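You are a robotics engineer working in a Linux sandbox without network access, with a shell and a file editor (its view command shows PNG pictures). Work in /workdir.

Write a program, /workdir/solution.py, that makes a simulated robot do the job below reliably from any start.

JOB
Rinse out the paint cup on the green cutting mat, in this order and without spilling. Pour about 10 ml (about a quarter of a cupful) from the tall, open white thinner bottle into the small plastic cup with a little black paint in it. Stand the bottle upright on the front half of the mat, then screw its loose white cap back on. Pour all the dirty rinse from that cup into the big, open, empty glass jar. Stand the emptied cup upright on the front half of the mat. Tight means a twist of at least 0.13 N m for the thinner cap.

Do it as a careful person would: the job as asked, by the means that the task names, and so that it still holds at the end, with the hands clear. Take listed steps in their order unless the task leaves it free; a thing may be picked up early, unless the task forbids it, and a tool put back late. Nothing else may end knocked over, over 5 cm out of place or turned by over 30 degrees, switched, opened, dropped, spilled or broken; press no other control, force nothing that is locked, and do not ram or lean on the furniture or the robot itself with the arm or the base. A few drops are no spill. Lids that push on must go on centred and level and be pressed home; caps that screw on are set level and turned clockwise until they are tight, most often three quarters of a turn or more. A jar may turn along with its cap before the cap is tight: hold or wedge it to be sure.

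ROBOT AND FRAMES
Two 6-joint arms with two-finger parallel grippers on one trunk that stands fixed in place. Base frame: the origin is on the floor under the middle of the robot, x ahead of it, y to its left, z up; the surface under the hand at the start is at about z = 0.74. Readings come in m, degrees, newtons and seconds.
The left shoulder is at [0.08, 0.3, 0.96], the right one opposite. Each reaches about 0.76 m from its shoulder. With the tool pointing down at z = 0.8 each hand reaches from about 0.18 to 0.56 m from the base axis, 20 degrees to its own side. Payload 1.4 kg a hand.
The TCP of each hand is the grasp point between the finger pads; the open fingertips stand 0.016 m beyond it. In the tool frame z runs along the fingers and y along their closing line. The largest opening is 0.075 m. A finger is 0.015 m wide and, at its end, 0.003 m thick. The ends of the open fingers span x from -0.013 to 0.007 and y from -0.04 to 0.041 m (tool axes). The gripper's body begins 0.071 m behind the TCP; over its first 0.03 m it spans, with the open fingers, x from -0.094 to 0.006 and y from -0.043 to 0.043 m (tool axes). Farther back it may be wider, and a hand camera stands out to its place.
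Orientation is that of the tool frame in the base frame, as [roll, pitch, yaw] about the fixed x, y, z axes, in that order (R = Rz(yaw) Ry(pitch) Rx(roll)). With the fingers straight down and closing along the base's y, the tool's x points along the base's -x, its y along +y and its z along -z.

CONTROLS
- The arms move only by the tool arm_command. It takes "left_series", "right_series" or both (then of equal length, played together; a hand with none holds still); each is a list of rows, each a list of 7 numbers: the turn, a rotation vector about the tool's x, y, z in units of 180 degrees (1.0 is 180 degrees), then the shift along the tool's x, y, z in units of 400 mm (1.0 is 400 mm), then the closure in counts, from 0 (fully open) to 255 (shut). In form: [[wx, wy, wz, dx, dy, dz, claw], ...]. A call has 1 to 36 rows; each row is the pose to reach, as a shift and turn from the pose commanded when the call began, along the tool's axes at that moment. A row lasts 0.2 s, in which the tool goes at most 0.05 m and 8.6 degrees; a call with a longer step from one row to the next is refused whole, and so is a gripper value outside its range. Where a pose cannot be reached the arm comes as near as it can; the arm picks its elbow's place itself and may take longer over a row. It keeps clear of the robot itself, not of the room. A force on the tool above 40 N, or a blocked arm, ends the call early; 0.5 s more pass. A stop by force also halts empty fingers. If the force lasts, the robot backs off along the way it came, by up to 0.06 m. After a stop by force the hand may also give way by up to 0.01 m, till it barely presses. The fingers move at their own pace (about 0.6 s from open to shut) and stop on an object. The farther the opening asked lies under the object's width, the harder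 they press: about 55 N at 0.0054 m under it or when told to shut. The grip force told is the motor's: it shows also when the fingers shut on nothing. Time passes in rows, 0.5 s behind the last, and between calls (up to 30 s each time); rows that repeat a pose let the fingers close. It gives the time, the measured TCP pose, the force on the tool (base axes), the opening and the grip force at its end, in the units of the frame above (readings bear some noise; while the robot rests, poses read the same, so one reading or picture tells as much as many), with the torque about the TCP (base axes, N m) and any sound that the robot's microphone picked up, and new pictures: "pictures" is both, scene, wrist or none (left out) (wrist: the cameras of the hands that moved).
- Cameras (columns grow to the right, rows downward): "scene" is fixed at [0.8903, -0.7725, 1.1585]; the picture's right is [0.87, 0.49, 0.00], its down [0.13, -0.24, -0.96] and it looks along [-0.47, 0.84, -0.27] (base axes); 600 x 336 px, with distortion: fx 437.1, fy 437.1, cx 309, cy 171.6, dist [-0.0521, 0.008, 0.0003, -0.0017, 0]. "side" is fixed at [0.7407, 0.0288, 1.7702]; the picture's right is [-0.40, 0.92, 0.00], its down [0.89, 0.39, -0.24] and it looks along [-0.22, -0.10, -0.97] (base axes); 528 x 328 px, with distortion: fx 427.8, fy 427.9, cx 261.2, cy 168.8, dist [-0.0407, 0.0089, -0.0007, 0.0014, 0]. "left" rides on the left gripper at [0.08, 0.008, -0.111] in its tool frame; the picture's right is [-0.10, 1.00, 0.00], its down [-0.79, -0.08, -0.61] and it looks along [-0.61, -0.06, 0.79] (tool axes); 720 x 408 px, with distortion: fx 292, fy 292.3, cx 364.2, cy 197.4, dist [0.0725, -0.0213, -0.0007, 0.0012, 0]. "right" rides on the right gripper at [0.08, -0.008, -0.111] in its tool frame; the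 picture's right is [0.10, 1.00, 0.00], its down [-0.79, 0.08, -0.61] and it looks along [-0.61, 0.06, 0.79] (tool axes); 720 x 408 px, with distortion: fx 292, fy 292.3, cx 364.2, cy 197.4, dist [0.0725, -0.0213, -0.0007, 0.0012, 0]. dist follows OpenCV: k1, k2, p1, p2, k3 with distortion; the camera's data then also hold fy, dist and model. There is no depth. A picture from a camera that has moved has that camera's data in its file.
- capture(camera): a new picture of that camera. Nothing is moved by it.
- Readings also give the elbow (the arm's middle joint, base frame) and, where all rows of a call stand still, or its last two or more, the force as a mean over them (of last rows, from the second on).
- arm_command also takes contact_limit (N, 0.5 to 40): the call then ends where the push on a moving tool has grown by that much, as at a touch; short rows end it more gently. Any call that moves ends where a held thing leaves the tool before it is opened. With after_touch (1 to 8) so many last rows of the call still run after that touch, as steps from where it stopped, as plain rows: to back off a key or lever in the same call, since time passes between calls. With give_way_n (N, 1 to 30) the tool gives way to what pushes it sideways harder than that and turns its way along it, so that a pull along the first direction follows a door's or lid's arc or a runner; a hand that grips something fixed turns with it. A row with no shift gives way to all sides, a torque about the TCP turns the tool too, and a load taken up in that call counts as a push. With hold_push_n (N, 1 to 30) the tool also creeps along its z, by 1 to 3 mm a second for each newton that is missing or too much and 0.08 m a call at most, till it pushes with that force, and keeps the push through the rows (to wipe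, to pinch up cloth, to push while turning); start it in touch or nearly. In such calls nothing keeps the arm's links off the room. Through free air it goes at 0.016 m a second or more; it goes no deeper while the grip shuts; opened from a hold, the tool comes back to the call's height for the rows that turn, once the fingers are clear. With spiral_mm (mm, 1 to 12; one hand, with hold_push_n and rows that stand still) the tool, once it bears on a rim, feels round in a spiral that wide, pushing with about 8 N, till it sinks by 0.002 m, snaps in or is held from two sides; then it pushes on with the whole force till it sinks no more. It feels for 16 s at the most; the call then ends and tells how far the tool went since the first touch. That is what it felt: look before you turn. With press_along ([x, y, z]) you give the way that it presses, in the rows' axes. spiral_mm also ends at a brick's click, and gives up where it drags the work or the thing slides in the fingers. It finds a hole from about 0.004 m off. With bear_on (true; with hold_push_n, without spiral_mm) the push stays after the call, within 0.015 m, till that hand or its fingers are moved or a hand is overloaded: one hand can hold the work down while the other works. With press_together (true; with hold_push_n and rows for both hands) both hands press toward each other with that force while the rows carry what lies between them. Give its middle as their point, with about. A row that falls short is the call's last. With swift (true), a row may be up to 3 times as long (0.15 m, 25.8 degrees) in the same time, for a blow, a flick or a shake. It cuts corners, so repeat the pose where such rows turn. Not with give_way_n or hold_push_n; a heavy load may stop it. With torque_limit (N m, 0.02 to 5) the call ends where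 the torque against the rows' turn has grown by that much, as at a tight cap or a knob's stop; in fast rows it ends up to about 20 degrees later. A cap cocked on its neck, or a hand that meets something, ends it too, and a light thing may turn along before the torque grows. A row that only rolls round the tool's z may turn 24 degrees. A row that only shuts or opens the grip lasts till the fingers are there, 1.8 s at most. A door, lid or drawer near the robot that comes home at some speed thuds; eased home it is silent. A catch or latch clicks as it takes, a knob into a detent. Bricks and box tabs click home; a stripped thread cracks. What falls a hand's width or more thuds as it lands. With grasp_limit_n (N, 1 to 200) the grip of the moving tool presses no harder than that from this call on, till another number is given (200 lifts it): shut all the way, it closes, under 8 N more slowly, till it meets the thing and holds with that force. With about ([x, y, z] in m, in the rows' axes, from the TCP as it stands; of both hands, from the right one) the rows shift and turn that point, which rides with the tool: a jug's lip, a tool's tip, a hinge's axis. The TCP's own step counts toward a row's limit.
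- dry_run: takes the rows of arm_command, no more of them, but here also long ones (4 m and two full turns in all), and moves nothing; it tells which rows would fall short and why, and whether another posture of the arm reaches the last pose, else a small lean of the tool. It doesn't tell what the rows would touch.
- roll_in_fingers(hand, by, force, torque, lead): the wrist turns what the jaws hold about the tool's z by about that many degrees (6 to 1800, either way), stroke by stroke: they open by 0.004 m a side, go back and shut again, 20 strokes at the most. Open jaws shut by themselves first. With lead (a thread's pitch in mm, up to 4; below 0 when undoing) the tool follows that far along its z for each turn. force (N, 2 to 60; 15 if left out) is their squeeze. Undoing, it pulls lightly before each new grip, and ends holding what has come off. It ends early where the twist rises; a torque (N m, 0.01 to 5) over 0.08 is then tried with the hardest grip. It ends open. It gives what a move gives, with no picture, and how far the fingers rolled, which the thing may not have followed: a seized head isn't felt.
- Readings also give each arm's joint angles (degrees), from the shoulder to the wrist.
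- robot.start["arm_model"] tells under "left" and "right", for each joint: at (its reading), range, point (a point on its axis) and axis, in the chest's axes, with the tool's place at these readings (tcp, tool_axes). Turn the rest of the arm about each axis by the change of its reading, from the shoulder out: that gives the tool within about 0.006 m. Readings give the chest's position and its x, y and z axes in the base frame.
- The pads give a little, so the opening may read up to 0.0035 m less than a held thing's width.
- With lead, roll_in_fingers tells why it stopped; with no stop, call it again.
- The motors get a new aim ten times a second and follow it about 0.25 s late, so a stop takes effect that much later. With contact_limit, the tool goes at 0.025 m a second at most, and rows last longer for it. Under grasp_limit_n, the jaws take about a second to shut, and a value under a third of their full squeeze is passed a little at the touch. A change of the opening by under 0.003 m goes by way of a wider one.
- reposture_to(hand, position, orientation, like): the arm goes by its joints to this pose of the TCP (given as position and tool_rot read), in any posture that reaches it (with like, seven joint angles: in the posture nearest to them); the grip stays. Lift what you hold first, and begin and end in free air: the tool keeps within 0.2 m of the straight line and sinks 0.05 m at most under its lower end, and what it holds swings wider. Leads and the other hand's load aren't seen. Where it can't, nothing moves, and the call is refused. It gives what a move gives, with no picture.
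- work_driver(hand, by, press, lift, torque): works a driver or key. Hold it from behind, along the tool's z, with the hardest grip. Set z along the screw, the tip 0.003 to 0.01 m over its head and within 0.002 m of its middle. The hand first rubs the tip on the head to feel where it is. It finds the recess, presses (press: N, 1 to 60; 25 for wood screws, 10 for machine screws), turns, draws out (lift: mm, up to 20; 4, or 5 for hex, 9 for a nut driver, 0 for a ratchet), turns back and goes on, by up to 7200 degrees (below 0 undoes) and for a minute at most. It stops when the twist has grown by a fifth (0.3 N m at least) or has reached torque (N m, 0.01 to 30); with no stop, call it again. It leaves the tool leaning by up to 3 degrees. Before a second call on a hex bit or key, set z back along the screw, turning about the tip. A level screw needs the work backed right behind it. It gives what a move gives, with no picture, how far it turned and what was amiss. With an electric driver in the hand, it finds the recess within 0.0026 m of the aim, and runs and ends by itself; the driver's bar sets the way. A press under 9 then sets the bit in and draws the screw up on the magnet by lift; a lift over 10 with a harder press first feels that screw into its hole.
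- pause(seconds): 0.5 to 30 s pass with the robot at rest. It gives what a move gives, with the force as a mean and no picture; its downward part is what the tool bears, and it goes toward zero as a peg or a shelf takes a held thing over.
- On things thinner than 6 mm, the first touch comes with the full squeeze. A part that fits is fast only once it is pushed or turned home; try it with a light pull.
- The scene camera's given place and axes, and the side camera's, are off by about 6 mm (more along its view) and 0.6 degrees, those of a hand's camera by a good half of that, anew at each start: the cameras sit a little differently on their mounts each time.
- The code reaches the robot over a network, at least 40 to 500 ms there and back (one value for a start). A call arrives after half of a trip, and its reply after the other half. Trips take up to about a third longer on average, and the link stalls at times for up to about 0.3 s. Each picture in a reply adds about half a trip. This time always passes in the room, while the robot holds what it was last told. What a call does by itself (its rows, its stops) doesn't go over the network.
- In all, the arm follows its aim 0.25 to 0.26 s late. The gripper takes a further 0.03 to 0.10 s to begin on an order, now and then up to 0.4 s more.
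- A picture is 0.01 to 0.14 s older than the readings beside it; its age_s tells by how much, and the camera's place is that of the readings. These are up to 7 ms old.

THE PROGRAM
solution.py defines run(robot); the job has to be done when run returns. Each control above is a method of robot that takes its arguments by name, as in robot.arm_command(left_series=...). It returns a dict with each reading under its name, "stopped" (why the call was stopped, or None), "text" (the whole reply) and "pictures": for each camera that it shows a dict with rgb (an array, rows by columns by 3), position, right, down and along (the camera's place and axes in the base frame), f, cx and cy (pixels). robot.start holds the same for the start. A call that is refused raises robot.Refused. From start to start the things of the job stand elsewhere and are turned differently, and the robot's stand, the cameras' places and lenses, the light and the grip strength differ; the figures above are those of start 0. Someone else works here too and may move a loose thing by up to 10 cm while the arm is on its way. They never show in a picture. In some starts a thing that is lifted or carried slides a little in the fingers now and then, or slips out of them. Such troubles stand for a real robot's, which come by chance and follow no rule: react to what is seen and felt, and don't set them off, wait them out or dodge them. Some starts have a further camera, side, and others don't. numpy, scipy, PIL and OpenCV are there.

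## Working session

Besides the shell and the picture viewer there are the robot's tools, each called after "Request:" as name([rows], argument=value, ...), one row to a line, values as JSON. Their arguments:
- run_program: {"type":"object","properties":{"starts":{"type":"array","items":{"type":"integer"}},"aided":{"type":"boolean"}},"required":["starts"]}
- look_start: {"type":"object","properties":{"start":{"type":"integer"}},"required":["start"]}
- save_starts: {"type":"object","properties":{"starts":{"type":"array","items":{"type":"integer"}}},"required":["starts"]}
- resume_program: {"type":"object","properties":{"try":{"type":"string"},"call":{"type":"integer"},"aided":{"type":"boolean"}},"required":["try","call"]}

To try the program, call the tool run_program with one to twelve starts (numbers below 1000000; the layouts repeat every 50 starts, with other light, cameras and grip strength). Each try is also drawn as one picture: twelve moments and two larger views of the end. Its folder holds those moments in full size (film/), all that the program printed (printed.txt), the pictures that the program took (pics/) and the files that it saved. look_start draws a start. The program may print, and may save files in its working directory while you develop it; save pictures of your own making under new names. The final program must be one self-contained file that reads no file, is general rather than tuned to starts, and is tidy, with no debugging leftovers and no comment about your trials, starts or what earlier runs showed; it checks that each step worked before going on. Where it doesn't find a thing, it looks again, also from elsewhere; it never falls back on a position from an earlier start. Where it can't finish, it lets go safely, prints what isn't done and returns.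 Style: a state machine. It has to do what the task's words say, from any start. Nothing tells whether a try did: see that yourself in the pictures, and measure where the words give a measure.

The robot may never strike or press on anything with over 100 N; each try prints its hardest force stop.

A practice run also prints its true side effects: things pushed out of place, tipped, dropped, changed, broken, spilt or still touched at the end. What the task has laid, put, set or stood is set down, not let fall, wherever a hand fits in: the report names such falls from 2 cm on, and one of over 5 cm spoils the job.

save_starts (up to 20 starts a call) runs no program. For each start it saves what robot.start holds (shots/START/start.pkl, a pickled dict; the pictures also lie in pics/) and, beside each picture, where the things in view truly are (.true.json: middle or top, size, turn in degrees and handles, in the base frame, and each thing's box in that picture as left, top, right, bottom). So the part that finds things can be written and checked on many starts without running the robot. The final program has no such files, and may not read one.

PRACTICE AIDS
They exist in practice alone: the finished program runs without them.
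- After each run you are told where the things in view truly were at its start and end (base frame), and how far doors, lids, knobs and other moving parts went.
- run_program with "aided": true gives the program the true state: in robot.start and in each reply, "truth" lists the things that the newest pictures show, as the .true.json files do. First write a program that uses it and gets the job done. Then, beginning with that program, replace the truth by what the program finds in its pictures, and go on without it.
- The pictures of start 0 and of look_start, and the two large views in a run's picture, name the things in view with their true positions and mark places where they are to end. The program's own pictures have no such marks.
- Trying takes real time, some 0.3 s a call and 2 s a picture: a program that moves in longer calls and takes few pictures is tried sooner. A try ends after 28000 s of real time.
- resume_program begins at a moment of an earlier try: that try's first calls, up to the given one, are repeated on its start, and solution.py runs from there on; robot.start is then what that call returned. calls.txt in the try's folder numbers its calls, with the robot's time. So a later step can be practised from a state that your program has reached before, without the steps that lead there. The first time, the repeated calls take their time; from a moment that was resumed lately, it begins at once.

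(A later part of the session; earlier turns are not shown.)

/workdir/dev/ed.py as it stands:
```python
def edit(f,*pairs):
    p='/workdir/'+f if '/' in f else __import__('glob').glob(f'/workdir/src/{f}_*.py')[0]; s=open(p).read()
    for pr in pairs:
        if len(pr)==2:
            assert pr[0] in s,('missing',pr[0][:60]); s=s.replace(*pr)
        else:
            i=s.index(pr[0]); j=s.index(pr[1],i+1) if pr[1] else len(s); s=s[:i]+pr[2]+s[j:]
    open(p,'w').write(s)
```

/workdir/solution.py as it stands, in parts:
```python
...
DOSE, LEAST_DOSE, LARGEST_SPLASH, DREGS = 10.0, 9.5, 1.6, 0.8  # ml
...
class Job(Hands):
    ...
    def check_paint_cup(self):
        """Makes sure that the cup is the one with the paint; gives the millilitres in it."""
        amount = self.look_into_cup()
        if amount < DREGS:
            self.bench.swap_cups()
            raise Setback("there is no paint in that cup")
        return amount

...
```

```bash
cd /workdir; cat src/d_world.py
```

```text
# --------------------------------------------------------------------------- what is on the mat

SHAPES = {"bottle": BOTTLE, "cap": CAP, "cup": CUP, "spare cup": CUP, "jar": JAR}
OTHER_LOOKS = {"bottle": [CAPPED_BOTTLE], "jar": [JAR_FROM_THE_SIDE]}
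# The least outline score and the least support of a fit at which a shape counts as found.
EVIDENCE = {BOTTLE: (0.3, 0.42), CAP: (0.65, 0.58), CUP: (0.35, 0.55), JAR: (0.3, 0.48)}
CELL = GRID_PITCH / 10
# A cup whose bottom is less bright than this, against the mat, has paint in it.
DARK_BOTTOM = 1.0


def cells_in(low, high, step=CELL):
    return np.stack(np.meshgrid(np.arange(low[0], high[0], step), np.arange(low[1], high[1], step), [0.0],
                                indexing="ij"), -1)[:, :, 0]


def mat_bounds(views):
    """The corners of the green patch on the table."""
    cells = cells_in((0.2, -0.7), (1.0, 0.7), 0.004)
    votes = np.zeros(cells.shape[:2])
    for view in views:
        votes += view.sees(cells) * (view.at(view.mat, cells) - 0.3)
    labels, _ = ndimage.label(ndimage.binary_opening(votes > 0, iterations=2))
    sizes = np.bincount(labels.ravel(), minlength=2)[1:]
    if sizes.max() < 500:
        raise Setback("the mat is not seen")
    patch = np.isin(labels, 1 + np.nonzero(sizes > 0.2 * sizes.max())[0])
    xs, ys = cells[patch.sum(1) > 12, 0, 0], cells[0, patch.sum(0) > 6, 1]
    return np.array([xs[0], ys[0]]), np.array([xs[-1], ys[-1]])


def outline_scores(views, shape, places):
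    """For each place, how well the views show the shape standing there against the mat."""
    scores = np.full(len(places), -1.0)
    opaque = shape in (BOTTLE, CAP)
    cloud = shape.surface[::7] * (0.8, 0.8, 0.9)
    alive = np.arange(len(places))
    for view in views:
        covered = view.sample(view.pale, view.project(places[alive, None] + cloud), outside=1) > 0.4
        alive = alive[covered.mean(1) > (0.85 if opaque else 0.5)]
    total, count = np.zeros(len(alive)), np.zeros(len(alive))
    for view in views if len(alive) else []:
        points, tangents = (part[:, shape.kinds != CREASE][:, ::3] for part in shape.edges(view.pose[:3, 3] - places[alive]))
        points = points + places[alive, None]
        pixels, normals = edge_pixels(view, points, tangents)
        inner, middle, outer = (view.sample(view.pale, pixels + k * normals) for k in (-2, 0, 3))
        line = shape.kinds[shape.kinds != CREASE][::3] == LINE
        merit = np.clip((np.where(line, middle, np.maximum(inner, middle) / 2 + inner / 2) - outer) / 0.3, -1, 1)
        bright = view.sample(view.smooth, pixels - 2.5 * normals).min(-1) > 90
        if opaque:
            merit = np.where(bright, merit + 0.15, -0.3)
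        elif shape is JAR:
            merit = np.where(bright, np.minimum(merit, 0), merit)
        seen = view.sees(points)
        total += (merit * seen).sum(1)
        count += np.maximum(seen.sum(1), 0.6 * seen.shape[1])
    scores[alive] = total / np.maximum(count, 1)
    return scores


def find_standing(views, shape, low, high):
    """The poses at which the shape is seen standing between two corners, the surest first."""
    least_score, least_support = EVIDENCE[shape]
    places = cells_in(low, high).reshape(-1, 3)
    scores = np.concatenate([outline_scores(views, shape, part) for part in np.array_split(places, 16)])
    found = []
    for _ in range(6):
        best = scores.argmax()
        if scores[best] < least_score:
            break
        frame, support = fit_shape(views, shape, standing(places[best]), 0.002)
        if support > least_support:
            found.append((scores[best] + support, frame))
        scores[np.linalg.norm(places - places[best], axis=1) < 1.6 * shape.radius] = -1
    return [frame for _, frame in sorted(found, key=lambda item: -item[0])]


def recognise(view, name, frame):
    """Refines the pose of a standing thing; gives it and how sure it is that the thing is there (up to 1)."""
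    results = []
    for shape in [SHAPES[name], *OTHER_LOOKS.get(name, ())]:
        found, support = fit_shape([view], shape, frame, 0.003, 0.0004 if view.on_grid else 0.002)
        results.append((found, (support + agreement(view, shape, found)) / 2))
    return max(results, key=lambda result: result[1])


def bottom_brightness(views, frame):
    """How bright a cup's bottom is, at its darkest, against the mat around it."""
    middle = frame[:3, 3]
    return min((np.median(view.at(view.smooth, middle + 0.008 * RING + 0.004 * UP)[:, 1])
                / np.median(view.at(view.smooth, middle + 0.04 * RING)[:, 1])
                for view in views if view.sees(middle)), default=2 * DARK_BOTTOM)


def liquid_in(view, frame):
    """The millilitres in a standing cup, by the dark liquid's edge on its far wall; None if no edge shows."""
    middle, eye, step, floor = frame[:3, 3], view.pose[:3, 3], 0.0001, 0.001
    levels = np.arange(-0.002, 0.035, step)
    radii = CUP.radius_at(levels) - 0.0009
    wall = np.array([direction(heading_of(middle - eye) + aside) for aside in range(-66, 67, 3)])
    points = middle + radii[:, None, None] * wall + levels[:, None, None] * UP
    pixels, normals = edge_pixels(view, points, np.cross(UP, wall))
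    below, above = (view.sample(view.smooth[..., 1], pixels + side * normals) + 6 for side in (-1, 1))
    rim = view.project([middle + CUP.height * UP + CUP.radius * direction(heading) for heading in range(0, 360, 2)])
    rim_width = 2.2 + 0.001 * view.matrix[0, 0] / distance(eye, middle)
    weights = np.clip(cKDTree(rim).query(pixels)[0] - rim_width, 0, 1) * view.sees(points)
    # A level that lies mostly behind the near rim gets the benefit of the doubt.
    contrast = ((np.clip((above - below) / (above + below), -0.3, 0.3) * weights).sum(1) + 0.5) / (weights.sum(1) + 8)
    if contrast.max() < 0.07:
        return None
    slope = (np.clip(above - below, -30, 30) * weights).sum(1) / (weights.sum(1) + 1)
    level = levels[(slope * (np.abs(levels - levels[contrast.argmax()]) < 0.002)).argmax()]
    return float(1e6 * np.pi * step * (radii[(levels > floor) & (levels < level)] ** 2).sum())


class Bench:
    """What is known of the mat and of the things on it."""

    VOXEL = 2 * CELL

    def __init__(self):
        # The mat's corners. Until it has been seen, it is looked for straight ahead.
        self.low, self.high = np.array([0.35, -0.3]), np.array([0.8, 0.3])
        self.things, self.doubted, self.false_alarms = {}, set(), Counter()
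        self.corner, self.field = np.zeros(3), np.ones((2, 2, 2))

    @property
    def middle(self):
        """The middle of the mat's front half."""
        return np.array([self.low[0] + 0.12, (self.low[1] + self.high[1]) / 2, 0])

    def find_mat(self, views):
        self.low, self.high = mat_bounds(views)

    def vanished(self, view):
        """The things in whose place the view shows the bare mat."""
        def bare(shape, frame):
            points = transform(frame, shape.surface * (0.8, 0.8, 0.9))
            return np.mean(view.sees(points) & (view.at(view.pale, points) < 0.42)) > (0.5 if shape is JAR else 0.25)

        return [name for name, frame in self.things.items() if bare(SHAPES[name], frame)]

    def has_paint(self, views, frame):
        """Above zero for the paint cup. A cup that has not moved keeps its name; else the darker one has the paint."""
        for name, answer in (("cup", np.inf), ("spare cup", -np.inf)):
            if name in self.things and distance(frame[:2, 3], self.things[name][:2, 3]) < 0.01:
                return answer
        return DARK_BOTTOM - bottom_brightness(views, frame)

    def swap_cups(self):
        names = {"cup": "spare cup", "spare cup": "cup"}
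        self.things = {names.get(name, name): frame for name, frame in self.things.items()}

    def take_stock(self, views, names):
        """Finds the named things anew; one that is merely hidden keeps its place."""
        gone = self.doubted.union(*map(self.vanished, views))
        found, self.doubted = {}, set()
        for shape in (BOTTLE, CAP, CUP, JAR):
            wanted = [name for name in names if SHAPES[name] is shape]
            frames = [frame for frame in (find_standing(views, shape, self.low - 0.05, self.high + 0.05) if wanted else [])
                      if all(distance(frame[:2, 3], other[:2, 3]) > shape.radius + SHAPES[name].radius - 0.01
                             for name, other in found.items())]
            if "cup" in wanted:
                frames = sorted(frames[:2], key=lambda frame: -self.has_paint(views, frame))
                if len(frames) == 1 and self.has_paint(views, frames[0]) < 0:
                    wanted.remove("cup")
            found.update(zip(wanted, frames))
        self.false_alarms.update(name for name in gone & set(found) & set(self.things)
                                 if distance(found[name][:3, 3], self.things[name][:3, 3]) < 0.006)
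        self.things = {**{name: frame for name, frame in self.things.items() if name not in gone}, **found}

    def map_clutter(self, views):
        """Space is free where some view shows the bare mat through it, and above that."""
        def clear(points):
            return np.any([view.sees(points) & (view.at(view.mat, points) > 0.5) for view in views], 0)

        cells = cells_in(self.low - 0.16, self.high + 0.2, self.VOXEL)
        known = [transform(frame, SHAPES[name].surface) for name, frame in self.things.items()]
        explained = np.array([view.at(view.silhouette(known), cells) > 0.5 for view in views])
        seen = np.array([view.sees(cells) for view in views])
        inside = np.all((cells[..., :2] > self.low + 0.008) & (cells[..., :2] < self.high - 0.008), -1)
        covered = inside & ~clear(cells) & ((seen & ~explained).any(0) | ~explained.any(0))
        labels, _ = ndimage.label(covered, np.ones((3, 3)))
        covered &= np.bincount(labels.ravel())[labels] > 4
        heights = np.full(covered.shape, -1.0)
        for z in np.arange(0.005, 0.245, 0.005):
            heights[covered] = z
            covered[covered] = ~clear(cells[covered] + z * UP)
        # Off the mat nothing proves space free, so it counts as taken, but for the aisle at the left.
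        x, y = cells[..., 0], cells[..., 1]
        heights[(x > self.low[0]) & ((x > self.high[0]) | (y < self.low[1]) | (y > self.high[1] + 0.15))] = 0.18
        solid = np.arange(0, 0.32, self.VOXEL) <= heights[..., None]
        self.corner, self.field = cells[0, 0], (ndimage.distance_transform_edt(~solid) - 0.5) * self.VOXEL

    def clutter_gap(self, points):
        voxels = np.moveaxis((points - self.corner) / self.VOXEL, -1, 0)
        return ndimage.map_coordinates(self.field, voxels, order=1, mode="nearest")

    def table_gap(self, points):
        beside = np.maximum(self.low[0] - points[..., 0], points[..., 1] - self.high[1]) - 0.015
        return np.where(beside > 0, np.hypot(beside, np.maximum(points[..., 2], 0)), points[..., 2])

    def on_front_half(self, places, margin=0.0):
        x, y = np.moveaxis(places - self.middle, -1, 0)[:2]
        return (np.abs(x) < 0.1 - margin) & (np.abs(y) < (self.high[1] - self.low[1]) / 2 - 0.065 - margin)
```

```bash
cd /workdir; sed -n 1,290p src/e_plan.py
```

```text
# --------------------------------------------------------------------------- room for the arms

AMPLE_ROOM, GOOD_ROOM, LEAST_ROOM = 0.025, 0.018, 0.006
TRUNK_FRONT = 0.155
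# Balls (x, y, z, radius) that cover the palm, its motors, and the camera with its boom.
HAND_BALLS = np.array([(x, y, -0.077, 0.016) for x in np.linspace(-0.08, -0.008, 4) for y in (-0.036, -0.012, 0.012, 0.036)]
                      + [(-0.044, 0, z, 0.036) for z in (-0.115, -0.145, -0.175)]
                      + [(x, y, -0.135 + 0.25 * x, 0.014) for x in (0, 0.025, 0.05) for y in (-0.014, 0.014)]
                      + [(0.086, y, -0.118, 0.021) for y in (-0.01, 0.01)])
# Radii of the balls that cover the wrist's motor, the forearm and the upper arm.
ARM_RADII = np.array([0.043, 0.036] + [0.045, 0.045, 0.045, 0.047, 0.053, 0.06, 0.068, 0.072] + [0.06, 0.05, 0.05])


def finger_balls(opening):
    balls = []
    for z in (0.015, 0.006, -0.004, -0.014, -0.024, -0.034, -0.045, -0.062):
        back, thick = (np.interp(-z, -FINGER_SECTIONS[:, 0], FINGER_SECTIONS[:, k]) for k in (1, 2))
        balls += [(x, side * (opening + thick) / 2, z, thick / 2) for side in (-1, 1)
                  for x in np.linspace(FINGER_FRONT - thick / 3, back + thick / 2, int(2.5 - back / 0.025))]
    return np.array(balls)


def hand_balls(opening, load=()):
    """The balls that cover fingers, load and hand, in the tool frame."""
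    return np.vstack([finger_balls(opening), np.pad(np.reshape(load, (-1, 3)), ((0, 0), (0, 1))), HAND_BALLS])


def arm_balls(arm, q, opening, load=()):
    """Centres, for each row of q, and radii of the balls that cover fingers, load, hand and arm."""
    tools, slopes, joints = arm.chain(q)
    local = hand_balls(opening, load)
    hand = local[:, :3] @ tools[:, :3, :3].transpose(0, 2, 1) + tools[:, None, :3, 3]
    axis = slopes[:, 3:, 4] * np.sign(arm.axes[4] @ (arm.points[4] - arm.points[3]))
    corners = joints[:, 4] + 0.025 * axis, joints[:, 3], joints[:, 2], joints[:, 1]
    links = [np.linspace(a, b, count, endpoint=False, axis=1) for a, b, count in zip(corners, corners[1:], (2, 7, 4))]
    return np.concatenate([hand, *links], 1), np.concatenate([local[:, 3], ARM_RADII])


def without(things, name):
    return {key: frame for key, frame in things.items() if key != name}


class Space:
    """The room that one arm has among the things, the clutter and the other arm.

    held names what it carries, and grip is that thing's pose in the tool frame.
    """

    def __init__(self, bench, arm, things, other_balls=None, held=None, grip=None):
        self.bench, self.arm, self.things, self.other_balls = bench, arm, things, other_balls
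        self.held, self.grip = held, grip

    def holding(self, name, grip):
        return Space(self.bench, self.arm, without(self.things, name), self.other_balls, name, grip)

    def beside(self, other_balls):
        return Space(self.bench, self.arm, self.things, other_balls, self.held, self.grip)

    def bulk(self, q, opening=None):
        """Balls that the other arm must keep clear of while this one takes all of these postures."""
        centres, radii = self.balls(q, opening)
        return centres.reshape(-1, 3), np.tile(radii, len(centres))

    def sweep(self, tools, opening=None):
        return self.bulk(self.arm.solve(tools)[0], opening)

    def balls(self, q, opening=None):
        shape = SHAPES.get(self.held)
        load = transform(self.grip, shape.surface) if shape else ()
        return arm_balls(self.arm, q, opening or (2 * shape.radius if shape else FULL_OPENING), load)

    def gaps(self, points, spared=None, count=None):
        """How far points lie from all but the table; the first count of them may touch the spared thing."""
        gaps = self.bench.clutter_gap(points)
        for name, frame in self.things.items():
            gap = SHAPES[name].gap(transform(inverse(frame), points))
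            if name == spared:
                gap[..., :count] = 1
                gap += 0.012
            gaps = np.minimum(gaps, gap)
        if self.other_balls:
            centres, radii = self.other_balls
            apart, nearest = cKDTree(centres).query(points, 4, distance_upper_bound=0.17)
            gaps = np.minimum(gaps, (apart - np.append(radii, 0)[nearest]).min(-1) - self.arm.berth)
        return gaps

    def clearance(self, q, touching=None, opening=None):
        """The least gap for each row of q. The fingers and the load may touch the table and the named thing."""
        centres, radii = self.balls(q, opening)
        hand = len(radii) - len(ARM_RADII)
        delicate = hand - len(HAND_BALLS)
        table = self.bench.table_gap(centres)
        table[:, :hand] = np.minimum(table[:, :hand], centres[:, :hand, 0] - TRUNK_FRONT - self.arm.berth)
        table[:, :delicate] += AMPLE_ROOM if touching else 0
        return (np.minimum(table, self.gaps(centres, touching, delicate)) - radii).min(1)

    def room(self, courses, touching=None, opening=None):
        """For each course of tool poses, the least clearance; a joint near its limit counts as little."""
        courses = np.array(courses)
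        room = np.full(len(courses), AMPLE_ROOM)
        for step in reversed(range(courses.shape[1])):
            alive = np.nonzero(room > LEAST_ROOM)[0]
            if len(alive):
                q, margins = self.arm.solve(courses[alive, step])
                room[alive] = np.minimum(room[alive], 0.002 * margins)
                alive, q = alive[margins > 0], q[margins > 0]
            if len(alive):
                room[alive] = np.minimum(room[alive], self.clearance(q, touching, opening))
        return room

    def detour(self, goal, back, height, bulge):
        """Joint angles and margins of a way that draws back, rises to a height, crosses over and comes down.

        Midway it bulges out from the shoulder. A held thing is kept upright on it.
        """
        arm, start = self.arm, self.arm.tool
        outward = [direction(bearing(arm, end[:3, 3])) for end in (start, goal)]
        first, last = (shifted(end, max(0, height - end[2, 3]) * UP - back * out)
                       for end, out in zip((start, goal), outward))
        rise, crossing, descent = straight(start, first), straight(first, last), straight(last, goal)
        if self.held or bulge:
            arc = bulge * np.sin(np.linspace(0, np.pi, len(crossing) + 1)[1:])
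            return arm.solve(rise + [shifted(tool, out * unit(sum(outward))) for tool, out in zip(crossing, arc)] + descent)
        q, margins = arm.solve(rise + descent)
        return np.insert(q, len(rise), np.linspace(q[len(rise) - 1], q[len(rise)], 30), 0), margins

    def route(self, goal, least_height=0.0):
        """Joint angles along a free way to the tool pose, as direct as it can be; if possible, over least_height."""
        def length(detour):
            back, height, bulge = detour
            return back + height + abs(bulge) + 20 * max(0, least_height - height)

        def gaps(q):
            return np.array([self.clearance(q), self.beside(None).clearance(q)])

        arm, ends = self.arm, np.array([self.arm.tool[:3, 3], goal[:3, 3]])
        end_gaps = gaps(np.vstack([arm.q, arm.reach(goal)]))[:, None]
        heights = np.append(np.arange(ends[:, 2].min(), 0.42, 0.02), 0.42)
        best, least_lack = None, 0.01
        for detour in sorted(itertools.product((0, 0.07, 0.14), heights, (0, -0.05, 0.05, -0.11, 0.11)), key=length):
            route, margins = self.detour(goal, *detour)
            if margins[1:].min() < 0:
                continue
            # Near a tight end the way may be as tight, but it has to open up from there.
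            from_ends = np.linalg.norm(arm.chain(route)[0][:, None, :3, 3] - ends, axis=-1)
            wanted = np.minimum((end_gaps + 0.2 * from_ends).min(-1) - 0.006, GOOD_ROOM)
            lack = max((wanted - gaps(route)).max(), 0.002 * (min(4, *margins[[0, -1]]) - 0.5 - margins.min()))
            if lack < least_lack:
                best, least_lack = route, lack
            if lack < 0:
                break
        if best is None:
            raise Setback(f"there is no free way for the {arm.side} arm")
        return best


# --------------------------------------------------------------------------- plans

# A way to grasp: the tool's point that goes on the thing's axis, at which heights and pitches,
# the way in (along the heading and up), the squeeze in newtons, and how far it is then lifted.
CARRY_HEIGHT = 0.05
Grasp = namedtuple("Grasp", "point heights pitches approach force lift", defaults=[CARRY_HEIGHT])
WEIGHTS = {"bottle": 2.0, "cap": 0.0, "cup": 0.15}
GRASPS = {"bottle": Grasp((0, 0, -0.002), (0.105, 0.115, 0.095), (18, 23, 12), (-0.075, 0.015), 40),
          "cap": Grasp((0.002, 0, 0.0105), (0.0105,), (54, 47, 62, 70, 42), (-0.03, 0.05), 40),
          "cup": Grasp((-0.005, 0, 0.003), (0.033,), (50, 42, 60, 75), (-0.04, 0.045), 12)}
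STEADYING = Grasp((0, 0, 0.006), (0.055, 0.045, 0.065, 0.075), (14, 9, 19), (-0.06, 0.012), 40, 0.0)
Reach = namedtuple("Reach", "arm before tool")
Choice = namedtuple("Choice", "merit value")
RECEIVERS = {"bottle": "cup", "cup": "jar"}
READY_TILT = 64
FULL_TILTS = {BOTTLE: 92, CUP: 102}
# A lip that is raised by more than this might let the stream miss.
MOST_RISE = 0.018
# How far a lip stands beyond the middle of what it pours into, and how high over the rim. A thin flow clings
# to the cup's wall and drips off behind the lip.
LIP_PLACES = {BOTTLE: (-0.002, 0.01), CUP: (0.001, 0.006)}


def first_choice(choices):
    """The best of the choices, or the first that has good room."""
    best = None
    for choice in filter(None, choices):
        best = choice if best is None or choice.merit > best.merit else best
        if best.merit >= GOOD_ROOM:
            break
    return best


def weakest(choice, *conditions):
    """The choice, rated by the worst of it and of what must go with it."""
    return Choice(min(each.merit for each in (choice, *conditions)), choice.value) if choice and all(conditions) else None


def roundabout(*steps):
    """The merit of a way that takes extra steps."""
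    return Choice(0.4 * min(step.merit for step in steps), None) if all(steps) else None


def best_with(choices, condition):
    """The best of ranked choices, when each is rated along with the plan that condition makes for it."""
    best = None
    for choice in choices:
        if best and best.merit >= min(choice.merit - 0.002, GOOD_ROOM):
            break
        best = first_choice([best, weakest(choice, condition(choice.value))])
    return best


def decided(choice, purpose):
    if not choice:
        raise Setback(f"there is no room to {purpose}")
    return choice.value


def ranked(values, room, penalties):
    """The values that have enough room, by their room less their penalty."""
    merits = room - penalties
    return [Choice(merits[k], values[k]) for k in np.argsort(-merits) if room[k] > LEAST_ROOM]


def choose(values, room, penalties):
    return first_choice(ranked(values, room, penalties))


def bearing(arm, place):
    return heading_of(place[:2] - arm.points[0, :2])


def plan_grasp(space, name, grasp, pitches=None):
    """The tool poses before and at the grasp."""
    place = space.things[name][:3, 3]
    courses, penalties = [], []
    for swing, (rank, height), pitch in itertools.product(range(-72, 73, 8), enumerate(grasp.heights),
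                                                          pitches or grasp.pitches):
        heading = bearing(space.arm, place) + swing
        tool = tool_at(place + height * UP, heading, pitch, grasp.point)
        away = grasp.approach[0] * direction(heading) + grasp.approach[1] * UP
        courses.append([shifted(tool, away), shifted(tool, away / 2), tool, shifted(tool, grasp.lift * UP)])
        penalties.append(1e-4 * abs(swing) + 0.001 * (rank + grasp.pitches.index(pitch)))
    return choose([Reach(space.arm, *course[::2]) for course in courses], space.room(courses, name), np.array(penalties))


class Pour(namedtuple("Pour", "vessel target place heading spin veer")):
    """A way to pour from one shape into another that stands at a place.

    The vessel tilts toward the heading and is spun about its own axis by spin. While it is
    upright, the heading differs by veer, which eases the wrist.
    """

    def course(self, tilts, grip):
        """The tool's poses at these tilts, and how far each is raised to leave a gap under vessel and hand."""
        vessel, target, tilts = self.vessel, self.target, np.atleast_1d(tilts)
        headings = self.heading + np.interp(tilts, (0, READY_TILT - 4), (self.veer, 0))
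        lip = pose(about_z(self.spin), (-vessel.profile[-1, 0], 0, -vessel.height)) @ inverse(grip)
        beyond, gap = LIP_PLACES[vessel]
        over_rim = np.array([beyond, 0, target.height + gap + 0.002])
        tools = np.array([pose(about_z(heading), self.place) @ pose(about_y(tilt), over_rim)
                          for heading, tilt in zip(headings, tilts)]) @ lip
        balls = hand_balls(2 * vessel.radius, transform(grip, vessel.surface))
        centres = balls[:, :3] @ tools[:, :3, :3].transpose(0, 2, 1) + tools[:, None, :3, 3] - self.place
        aside = np.hypot(centres[..., 0], centres[..., 1]) - target.radius - balls[:, 3]
        floor = np.maximum(np.interp(aside, (0.002, 0.01, 0.05), (target.height + gap, target.height, 0.014)),
                           np.interp(tilts, (40, READY_TILT), (CARRY_HEIGHT, 0))[:, None] * (balls[:, 3] == 0))
        rises = np.maximum(0, (floor - centres[..., 2] + balls[:, 3]).max(1))
        tools[:, 2, 3] += rises
        return tools, rises

    def tools(self, tilts, grip):
        return self.course(tilts, grip)[0]


def plan_pours(space):
    """Ways to pour from the held vessel: which way to tilt it, and over which part of its rim."""
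    target = RECEIVERS[space.held]
    place, shape, ahead = space.things[target][:3, 3], SHAPES[space.held], facing(inverse(space.grip))
    # A cup's fingers flank its rim, so it must pour between them.
    sides = range(-48, 49, 16) if shape is CUP else (-105, -90, -75, -60, -45, -30, 30, 45, 60, 75, 90, 105)
    pours, courses, penalties = [], [], []
    for aside, side, veer in itertools.product(range(-180, 180, 10), sides, (0, -45, 45)):
        if veer and abs(wrapped(aside + side + veer)) >= abs(wrapped(aside + side)):
            continue
        pour = Pour(shape, SHAPES[target], place, bearing(space.arm, place) + aside, side - ahead, veer)
        tools, rises = pour.course(np.linspace(0, FULL_TILTS[shape], 8), space.grip)
        if rises[-1] < MOST_RISE:
            pours.append(pour)
            courses.append(tools)
            penalties.append(0.003 * abs(direction(aside)[0]) + 2e-5 * abs(veer) + 0.1 * rises[-1]
                             + (2e-6 * side ** 2 if shape is CUP else 2e-6 * (abs(side) - 75) ** 2))
    return ranked(pours, space.room(courses, target), np.array(penalties)) if pours else []
```

```bash
cd /workdir; sed -n '291,$p' src/e_plan.py
```

```text
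def plan_pour(space, other):
    """The best way to pour; from the bottle, it must be one that the other arm can watch."""
    pours = plan_pours(space)
    if space.held == "cup":
        return first_choice(pours)
    watching, distinct = Space(space.bench, other, space.things), {}
    for choice in pours:
        distinct.setdefault((choice.value.heading, choice.value.spin), choice)
    return best_with(list(distinct.values())[:16], lambda pour: plan_watch(watching, space, pour))


def plan_take_and_pour(space, name, other):
    """A grasp of the vessel with which it can then be poured."""
    def with_pour(grasp):
        holding = space.holding(name, inverse(grasp.value.tool) @ space.things[name])
        return weakest(grasp, plan_pour(holding, other))

    grasps = (plan_grasp(space, name, GRASPS[name], [pitch]) for pitch in GRASPS[name].pitches)
    return first_choice(map(with_pour, filter(None, grasps)))


def plan_set_down(space, site):
    """The pose in which the held thing is best stood on the site."""
    release = inverse(space.grip)
    ahead = bearing(space.arm, site) - facing(release)
    swings = np.arange(-72, 73, 12)
    frames = [pose(about_z(ahead + swing), site) for swing in swings]
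    courses = [[shifted(frame @ release, 0.03 * UP), frame @ release] for frame in frames]
    exits = [[backed_off(course[1], GRASPS[space.held])] for course in courses]
    empty = Space(space.bench, space.arm, space.things, space.other_balls)
    return choose(frames, np.minimum(space.room(courses, space.held, FULL_OPENING), empty.room(exits, space.held)),
                  1e-4 * np.abs(swings))


def backed_off(tool, grasp):
    return shifted(tool, grasp.approach[0] * direction(facing(tool)) + grasp.approach[1] * UP)


def free_sites(space, radius):
    """Places on the front half of the mat for a thing of this radius, and the bare mat around each."""
    bench = space.bench
    sites = cells_in(bench.low + (0.04, 0), bench.high, 0.015).reshape(-1, 3)
    sites = sites[bench.on_front_half(sites, 0.015)]
    spare = np.minimum(space.gaps(sites), space.gaps(sites + 0.036 * UP)) - radius
    return sites[spare > 0.008], spare[spare > 0.008]


def plan_site(space, *prospects):
    """Where to stand the held thing. Each prospect plans a later step for the things as they then stand."""
    def test(stage, frame):
        if stage == 0:
            return plan_set_down(space, frame[:3, 3])
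        return weakest(Choice(1, frame), prospects[stage - 1]({**space.things, space.held: frame}))

    # Best first: a site is only tested further while no other promises more. Its weakest merits count first.
    queue = [([-min(spare - 0.003, GOOD_ROOM)] + [-GOOD_ROOM] * (len(prospects) + 1), 0,
              distance(site, space.arm.tool[:3, 3]), rank, standing(site))
             for rank, (site, spare) in enumerate(zip(*free_sites(space, SHAPES[space.held].radius)))]
    heapq.heapify(queue)
    while queue:
        lacks, passed, way, rank, frame = heapq.heappop(queue)
        if -passed > len(prospects):
            return Choice(-lacks[0], frame)
        if choice := test(-passed, frame):
            lacks = sorted(lacks + [-choice.merit], reverse=True)[:-1]
            heapq.heappush(queue, (lacks, passed - 1, way, rank, choice.value))
    return None


# Heights of the cap's lower edge when it hovers over the neck, has caught on it, is set on it and is screwed home.
CAP_HOVER, CAP_CAUGHT, CAP_SET, CAP_HOME = 0.195, 0.175, 0.169, 0.166
STROKE, STROKE_OPENING = 60, 0.045
Capping = namedtuple("Capping", "arm pitch heading hold")


def stroke_pose(place, heading, pitch, lift=0.0):
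    return tool_at(place + (CAP_HOME + 0.0065 + lift) * UP, heading, pitch, GRASPS["cap"].point)


def plan_capping(space, holder, pitches):
    """For each pitch, the heading at which the strokes begin, and the other arm's low grasp of the bottle."""
    steadying = Space(space.bench, holder, space.things)
    place, swings = space.things["bottle"][:3, 3], np.arange(-48, 49, 8)
    headings = bearing(space.arm, place) + STROKE / 2 + swings
    for pitch in pitches:
        def strokes(heading):
            return [stroke_pose(place, heading - turn, pitch, lift)
                    for turn, lift in ((0, 0.04), (STROKE, 0.04), (STROKE / 2, 0), (0, 0), (STROKE, 0))]

        def hold(heading):
            return plan_grasp(steadying.beside(space.sweep(strokes(heading), STROKE_OPENING)), "bottle", STEADYING)

        room = space.room([*map(strokes, headings)], "bottle", STROKE_OPENING)
        if best := best_with(ranked(headings, room, 1e-4 * np.abs(swings)), hold):
            yield Choice(best.merit, Capping(space.arm, pitch, best.value, hold(best.value).value))


def plan_take_cap(space, holder):
    """A grasp of the cap with which it can be screwed on while the other arm steadies the bottle."""
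    grasp = GRASPS["cap"]
    return first_choice(weakest(plan_grasp(space, "cap", grasp, [capping.value.pitch]), capping)
                        for capping in plan_capping(space, holder, grasp.pitches))


def look_pose(arm, target, reach, elevation, heading, dip=15, squint=0):
    """The tool pose whose camera sees the target dip degrees under its picture's middle, and squint degrees aside."""
    camera = target - reach * (about_z(heading) @ about_y(elevation))[:, 0]
    return tool_at(camera, heading + squint, elevation + 37.7 - dip, arm.mount[:3, 3])


def plan_look(space, target, subject, reach, elevation, heading):
    """A pose, near the one asked for, from which the camera has a free sight of the subject at the target."""
    options = np.array(list(itertools.product((1, 1.15, 1.3, 1.5, 1.75, 2), (0, -12, -6, 6, 14),
                                              range(-60, 61, 15), (15, 24, 4), (0, -25, 25))))
    tools = np.array([look_pose(space.arm, target, reach * further, elevation + higher, heading + aside, dip, squint)
                      for further, higher, aside, dip, squint in options])
    sight = np.linspace(target, (tools @ space.arm.mount)[:, :3, 3], 30, axis=1)[:, 3:]
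    room = space.room(tools[:, None])
    if subject:
        room = np.minimum(room, space.gaps(sight, subject).min(1) - 0.008)
    penalties = np.abs(options - (1, 0, 0, 15, 0)) @ (0.018, 2e-4, 1e-4, 8e-5, 3e-5) + 0.005 * (options[:, 1] < -10)
    return choose(tools, room, penalties)


def plan_watch(space, pourer, pour, elevation=54):
    """Where the free hand sees into the cup while the bottle is poured; pourer is the other hand's space."""
    centres, radii = pourer.sweep(pour.tools(np.linspace(READY_TILT, FULL_TILTS[BOTTLE], 5), pourer.grip))
    return plan_look(space.beside((centres, 1.3 * radii)), pour.place + 0.012 * UP, "cup", 0.25, elevation,
                     pour.heading + 180)


def rest_pose(arm, middle):
    """Drawn back to the arm's own side, with the camera on the mat."""
    camera = arm.points[0] * (1, 1, 0) + (0.16, 0.11 * np.sign(arm.points[0, 1]), 0.35)
    return tool_at(camera, np.clip(heading_of(middle - camera), -45, 45), 50, arm.mount[:3, 3])
```

```bash
cd /workdir/dev; rm -rf src_047; cp -r ../src src_047; cat > x.py <<'E'
from ed import edit
edit('f',
("""        if support < 0.4:
            self.cap_on = False""","""        # A held cap may hide the neck's far rim.
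        if support < (0.3 if arm.held else 0.4):
            self.cap_on = False"""),
("""        self.poured = self.dose_checked = self.check_paint_cup() - self.paint > LEAST_DOSE - 1.3
""","""        dose = self.check_paint_cup() - self.paint
        print(f"The cup holds {dose:.1f} ml of thinner.")
        self.poured = self.dose_checked = dose > LEAST_DOSE - 1.3
"""))
E
python3 x.py; python3 final.py; cd ..; grep -n "note\|_time\|open(\|truth\|pickle" solution.py; tail -5 solution.py
```

```text
2151 lines; long: []
        print("Not done: " + ", ".join(undone) if undone else "All steps are done.")


def run(robot):
    Job(robot).run()
```

Request:
run_program(starts=[802,804,805,806,809,811,812,813,815,817,818,819])

```text
start 802: the program ran to its end; ended at 474 s after 278 calls; force stops 0; side effects: none; picture: runs/048_start802/film.png
truly, at the start (base frame, m): thinner bottle middle [0.647, -0.013, 0.831], turned 124.0 degrees; paint cup middle [0.521, 0.072, 0.761], turned -110.0 degrees; green cutting mat top [0.54, -0.1, 0.742], turned -90.0 degrees; waste jar middle [0.44, -0.138, 0.788], turned -179.0 degrees; spare airbrush middle [0.516, 0.452, 0.829], turned -68.0 degrees; spare airbrush middle [0.548, -0.418, 0.82], turned 162.0 degrees; spare airbrush holder middle [0.517, 0.438, 0.793], turned -90.0 degrees; pipette middle [0.535, -0.143, 0.746], turned 88.0 degrees; spare airbrush middle [0.595, -0.418, 0.82], turned 162.0 degrees; bottle cap middle [0.622, 0.414, 0.868], turned -90.0 degrees; airbrush cup lid middle [0.464, 0.098, 0.745], turned -90.0 degrees; water bottle middle [0.622, 0.414, 0.807], turned -90.0 degrees; cotton wad middle [0.625, -0.256, 0.75]; spare airbrush middle [0.646, -0.418, 0.82], turned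 162.0 degrees; paint cap middle [0.677, -0.361, 0.788], turned -142.0 degrees; bottle cap middle [0.65, 0.465, 0.908], turned -82.0 degrees
truly, at the end (base frame, m): thinner bottle middle [0.454, -0.269, 0.831], turned 148.0 degrees; paint cup middle [0.452, -0.053, 0.761], turned -126.0 degrees; green cutting mat top [0.54, -0.1, 0.742], turned -90.0 degrees; waste jar middle [0.44, -0.138, 0.788], turned -179.0 degrees; thinner cap middle [0.454, -0.269, 0.915], turned 20.0 degrees; spare airbrush middle [0.516, 0.452, 0.829], turned -68.0 degrees; spare airbrush middle [0.548, -0.418, 0.82], turned 162.0 degrees; spare airbrush holder middle [0.517, 0.438, 0.793], turned -90.0 degrees; bottle cap middle [0.622, 0.414, 0.868], turned -90.0 degrees; spare airbrush middle [0.595, -0.418, 0.82], turned 162.0 degrees; bottle cap middle [0.65, 0.465, 0.908], turned -82.0 degrees; pipette middle [0.535, -0.143, 0.746], turned 88.0 degrees; airbrush cup lid middle [0.464, 0.098, 0.745], turned -90.0 degrees; airbrush middle [0.495, -0.608, 0.827], turned -76.0 degrees; water bottle middle [0.622, 0.414, 0.807], turned -90.0 degrees; spare airbrush middle [0.646, -0.418, 0.82], turned 162.0 degrees
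truly, parts that move: beige stick's clip lever turns from 0 (shut) to 20 (open) degrees: -0 at the start, -0 to -0 on the way, -0 at the end; red clamp lever turns from 0 (shut) to 40 (open) degrees: -0 at the start, -0 to -0 on the way, -0 at the end; grey clamp lever turns from 0 (shut) to 40 (open) degrees: -0 at the start, -0 to -0 on the way, -0 at the end; pipette bulb slides from 0 (shut) to 5 (open) mm: -0 at the start, -0 to -0 on the way, -0 at the end; silver stick's clip lever turns from 0 (shut) to 20 (open) degrees: -0 at the start, -0 to -0 on the way, -0 at the end; grey clamp lever turns from 0 (shut) to 40 (open) degrees: -0 at the start, -0 to -0 on the way, -0 at the end; grey clamp lever turns from 0 (shut) to 40 (open) degrees: -0 at the start, -0 to -0 on the way, -0 at the end; grey clamp lever turns from 0 (shut) to 40 (open) degrees: -0 at the start, -0 to -0 on the way, -0 at the end
The cup holds 10.2 ml of thinner.
All steps are done.

start 804: the program ran to its end; ended at 498 s after 303 calls; force stops 0; side effects: none; picture: runs/048_start804/film.png
truly, at the start (base frame, m): thinner bottle middle [0.627, -0.011, 0.831], turned -58.0 degrees; paint cup middle [0.52, 0.113, 0.761], turned -80.0 degrees; green cutting mat top [0.54, -0.1, 0.742], turned -90.0 degrees; waste jar middle [0.459, -0.201, 0.788], turned 3.0 degrees; spare airbrush middle [0.516, 0.452, 0.829], turned -68.0 degrees; spare airbrush middle [0.548, -0.418, 0.82], turned 162.0 degrees; spare airbrush holder middle [0.517, 0.438, 0.793], turned -90.0 degrees; pipette middle [0.535, -0.143, 0.746], turned 88.0 degrees; spare airbrush middle [0.595, -0.418, 0.82], turned 162.0 degrees; bottle cap middle [0.622, 0.414, 0.868], turned -90.0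 degrees; airbrush cup lid middle [0.464, 0.098, 0.745], turned -90.0 degrees; water bottle middle [0.622, 0.414, 0.807], turned -90.0 degrees; cotton wad middle [0.625, -0.256, 0.75]; spare airbrush middle [0.646, -0.418, 0.82], turned 162.0 degrees; paint cap middle [0.677, -0.361, 0.788], turned -142.0 degrees; bottle cap middle [0.65, 0.465, 0.908], turned -82.0 degrees
truly, at the end (base frame, m): thinner bottle middle [0.455, -0.015, 0.831], turned -9.0 degrees; paint cup middle [0.6, -0.147, 0.761], turned -18.0 degrees; green cutting mat top [0.54, -0.1, 0.742], turned -90.0 degrees; waste jar middle [0.459, -0.201, 0.788], turned 3.0 degrees; spare airbrush middle [0.516, 0.452, 0.829], turned -68.0 degrees; spare airbrush middle [0.548, -0.418, 0.82], turned 162.0 degrees; thinner cap middle [0.455, -0.015, 0.915], turned -7.0 degrees; spare airbrush holder middle [0.517, 0.438, 0.793], turned -90.0 degrees; bottle cap middle [0.622, 0.414, 0.868], turned -90.0 degrees; spare airbrush middle [0.595, -0.418, 0.82], turned 162.0 degrees; pipette bulb middle [0.533, -0.202, 0.754], slid to -0.0 (shut 0.0, open 0.005); airbrush cup lid middle [0.464, 0.098, 0.745], turned -90.0 degrees; airbrush trigger middle [0.499, -0.607, 0.846], slid to -0.0 (shut 0.0, open 0.004); bottle cap middle [0.65, 0.465, 0.908], turned -82.0 degrees; pipette middle [0.535, -0.143, 0.746], turned 88.0 degrees; airbrush middle [0.495, -0.608, 0.827], turned -76.0 degrees
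truly, parts that move: pipette bulb slides from 0 (shut) to 5 (open) mm: -0 at the start, -0 to -0 on the way, -0 at the end; beige stick's clip lever turns from 0 (shut) to 20 (open) degrees: -0 at the start, -0 to -0 on the way, -0 at the end; airbrush trigger slides from 0 (shut) to 4 (open) mm: -0 at the start, -0 to -0 on the way, -0 at the end; red clamp lever turns from 0 (shut) to 40 (open) degrees: -0 at the start, -0 to -0 on the way, -0 at the end; grey clamp lever turns from 0 (shut) to 40 (open) degrees: -0 at the start, -0 to -0 on the way, -0 at the end; grey clamp lever turns from 0 (shut) to 40 (open) degrees: -0 at the start, -0 to -0 on the way, -0 at the end; grey clamp lever turns from 0 (shut) to 40 (open) degrees: -0 at the start, -0 to -0 on the way, -0 at the end; silver stick's clip lever turns from 0 (shut) to 20 (open) degrees: -0 at the start, -0 to -0 on the way, -0 at the end
The cup holds 10.5 ml of thinner.
All steps are done.

start 805: the program ran to its end; ended at 489 s after 302 calls; force stops 0; side effects: none; picture: runs/048_start805/film.png
truly, at the start (base frame, m): thinner bottle middle [0.65, -0.066, 0.831], turned -114.0 degrees; paint cup middle [0.523, 0.063, 0.761], turned 178.0 degrees; green cutting mat top [0.54, -0.15, 0.742], turned -90.0 degrees; waste jar middle [0.462, -0.211, 0.788], turned 91.0 degrees; spare airbrush middle [0.516, 0.402, 0.829], turned -68.0 degrees; spare airbrush holder middle [0.517, 0.388, 0.793], turned -90.0 degrees; pipette bulb middle [0.533, -0.252, 0.754], slid to -0.0 (shut 0.0, open 0.005); pipette middle [0.535, -0.193, 0.746], turned 88.0 degrees; bottle cap middle [0.622, 0.364, 0.868], turned -90.0 degrees; spare airbrush middle [0.548, -0.468, 0.82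], turned 162.0 degrees; water bottle middle [0.622, 0.364, 0.807], turned -90.0 degrees; cotton wad middle [0.625, -0.306, 0.75]; spare airbrush middle [0.595, -0.468, 0.82], turned 162.0 degrees; thinner cap middle [0.59, -0.14, 0.75], turned -90.0 degrees; bottle cap middle [0.65, 0.415, 0.908], turned -82.0 degrees; acrylic thinner bottle middle [0.65, 0.415, 0.827], turned -82.0 degrees
truly, at the end (base frame, m): thinner bottle middle [0.456, -0.051, 0.831], turned -137.0 degrees; paint cup middle [0.452, -0.316, 0.761], turned -163.0 degrees; green cutting mat top [0.54, -0.15, 0.742], turned -90.0 degrees; waste jar middle [0.462, -0.211, 0.788], turned 91.0 degrees; spare airbrush middle [0.516, 0.402, 0.829], turned -68.0 degrees; thinner cap middle [0.456, -0.051, 0.915], turned -20.0 degrees; spare airbrush holder middle [0.517, 0.388, 0.793], turned -90.0 degrees; bottle cap middle [0.622, 0.364, 0.868], turned -90.0 degrees; spare airbrush middle [0.548, -0.468, 0.82], turned 162.0 degrees; bottle cap middle [0.65, 0.415, 0.908], turned -82.0 degrees; pipette bulb middle [0.533, -0.252, 0.754], slid to -0.0 (shut 0.0, open 0.005); pipette middle [0.535, -0.193, 0.746], turned 88.0 degrees; spare airbrush middle [0.595, -0.468, 0.82], turned 162.0 degrees; water bottle middle [0.622, 0.364, 0.807], turned -90.0 degrees; acrylic thinner bottle middle [0.65, 0.415, 0.827], turned -82.0 degrees; airbrush cup lid middle [0.464, 0.048, 0.745], turned -90.0 degrees
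truly, parts that move: pipette bulb slides from 0 (shut) to 5 (open) mm: -0 at the start, -0 to -0 on the way, -0 at the end; red clamp lever turns from 0 (shut) to 40 (open) degrees: -0 at the start, -0 to -0 on the way, -0 at the end; grey clamp lever turns from 0 (shut) to 40 (open) degrees: -0 at the start, -0 to -0 on the way, -0 at the end; grey clamp lever turns from 0 (shut) to 40 (open) degrees: -0 at the start, -0 to -0 on the way, -0 at the end; silver stick's clip lever turns from 0 (shut) to 20 (open) degrees: -0 at the start, -0 to -0 on the way, -0 at the end; grey clamp lever turns from 0 (shut) to 40 (open) degrees: -0 at the start, -0 to -0 on the way, -0 at the end; beige stick's clip lever turns from 0 (shut) to 20 (open) degrees: -0 at the start, -0 to -0 on the way, -0 at the end; grey clamp lever turns from 0 (shut) to 40 (open) degrees: -0 at the start, -0 to -0 on the way, -0 at the end
The cup holds 9.7 ml of thinner.
All steps are done.

start 806: the program ran to its end; ended at 718 s after 396 calls; force stops 0; side effects: none; picture: runs/048_start806/film.png
truly, at the start (base frame, m): thinner bottle middle [0.644, -0.006, 0.831], turned -24.0 degrees; paint cup middle [0.521, 0.072, 0.761], turned -110.0 degrees; green cutting mat top [0.54, -0.1, 0.742], turned -90.0 degrees; waste jar middle [0.468, -0.131, 0.788], turned 164.0 degrees; spare airbrush middle [0.516, 0.452, 0.829], turned -68.0 degrees; spare airbrush middle [0.548, -0.418, 0.82], turned 162.0 degrees; spare airbrush holder middle [0.517, 0.438, 0.793], turned -90.0 degrees; pipette middle [0.535, -0.143, 0.746], turned 88.0 degrees; spare airbrush middle [0.595, -0.418, 0.82], turned 162.0 degrees; bottle cap middle [0.622, 0.414, 0.868], turned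 -90.0 degrees; airbrush cup lid middle [0.464, 0.098, 0.745], turned -90.0 degrees; water bottle middle [0.622, 0.414, 0.807], turned -90.0 degrees; cotton wad middle [0.625, -0.256, 0.75]; spare airbrush middle [0.646, -0.418, 0.82], turned 162.0 degrees; bottle cap middle [0.65, 0.465, 0.908], turned -82.0 degrees; paint cap middle [0.677, -0.361, 0.788], turned -142.0 degrees
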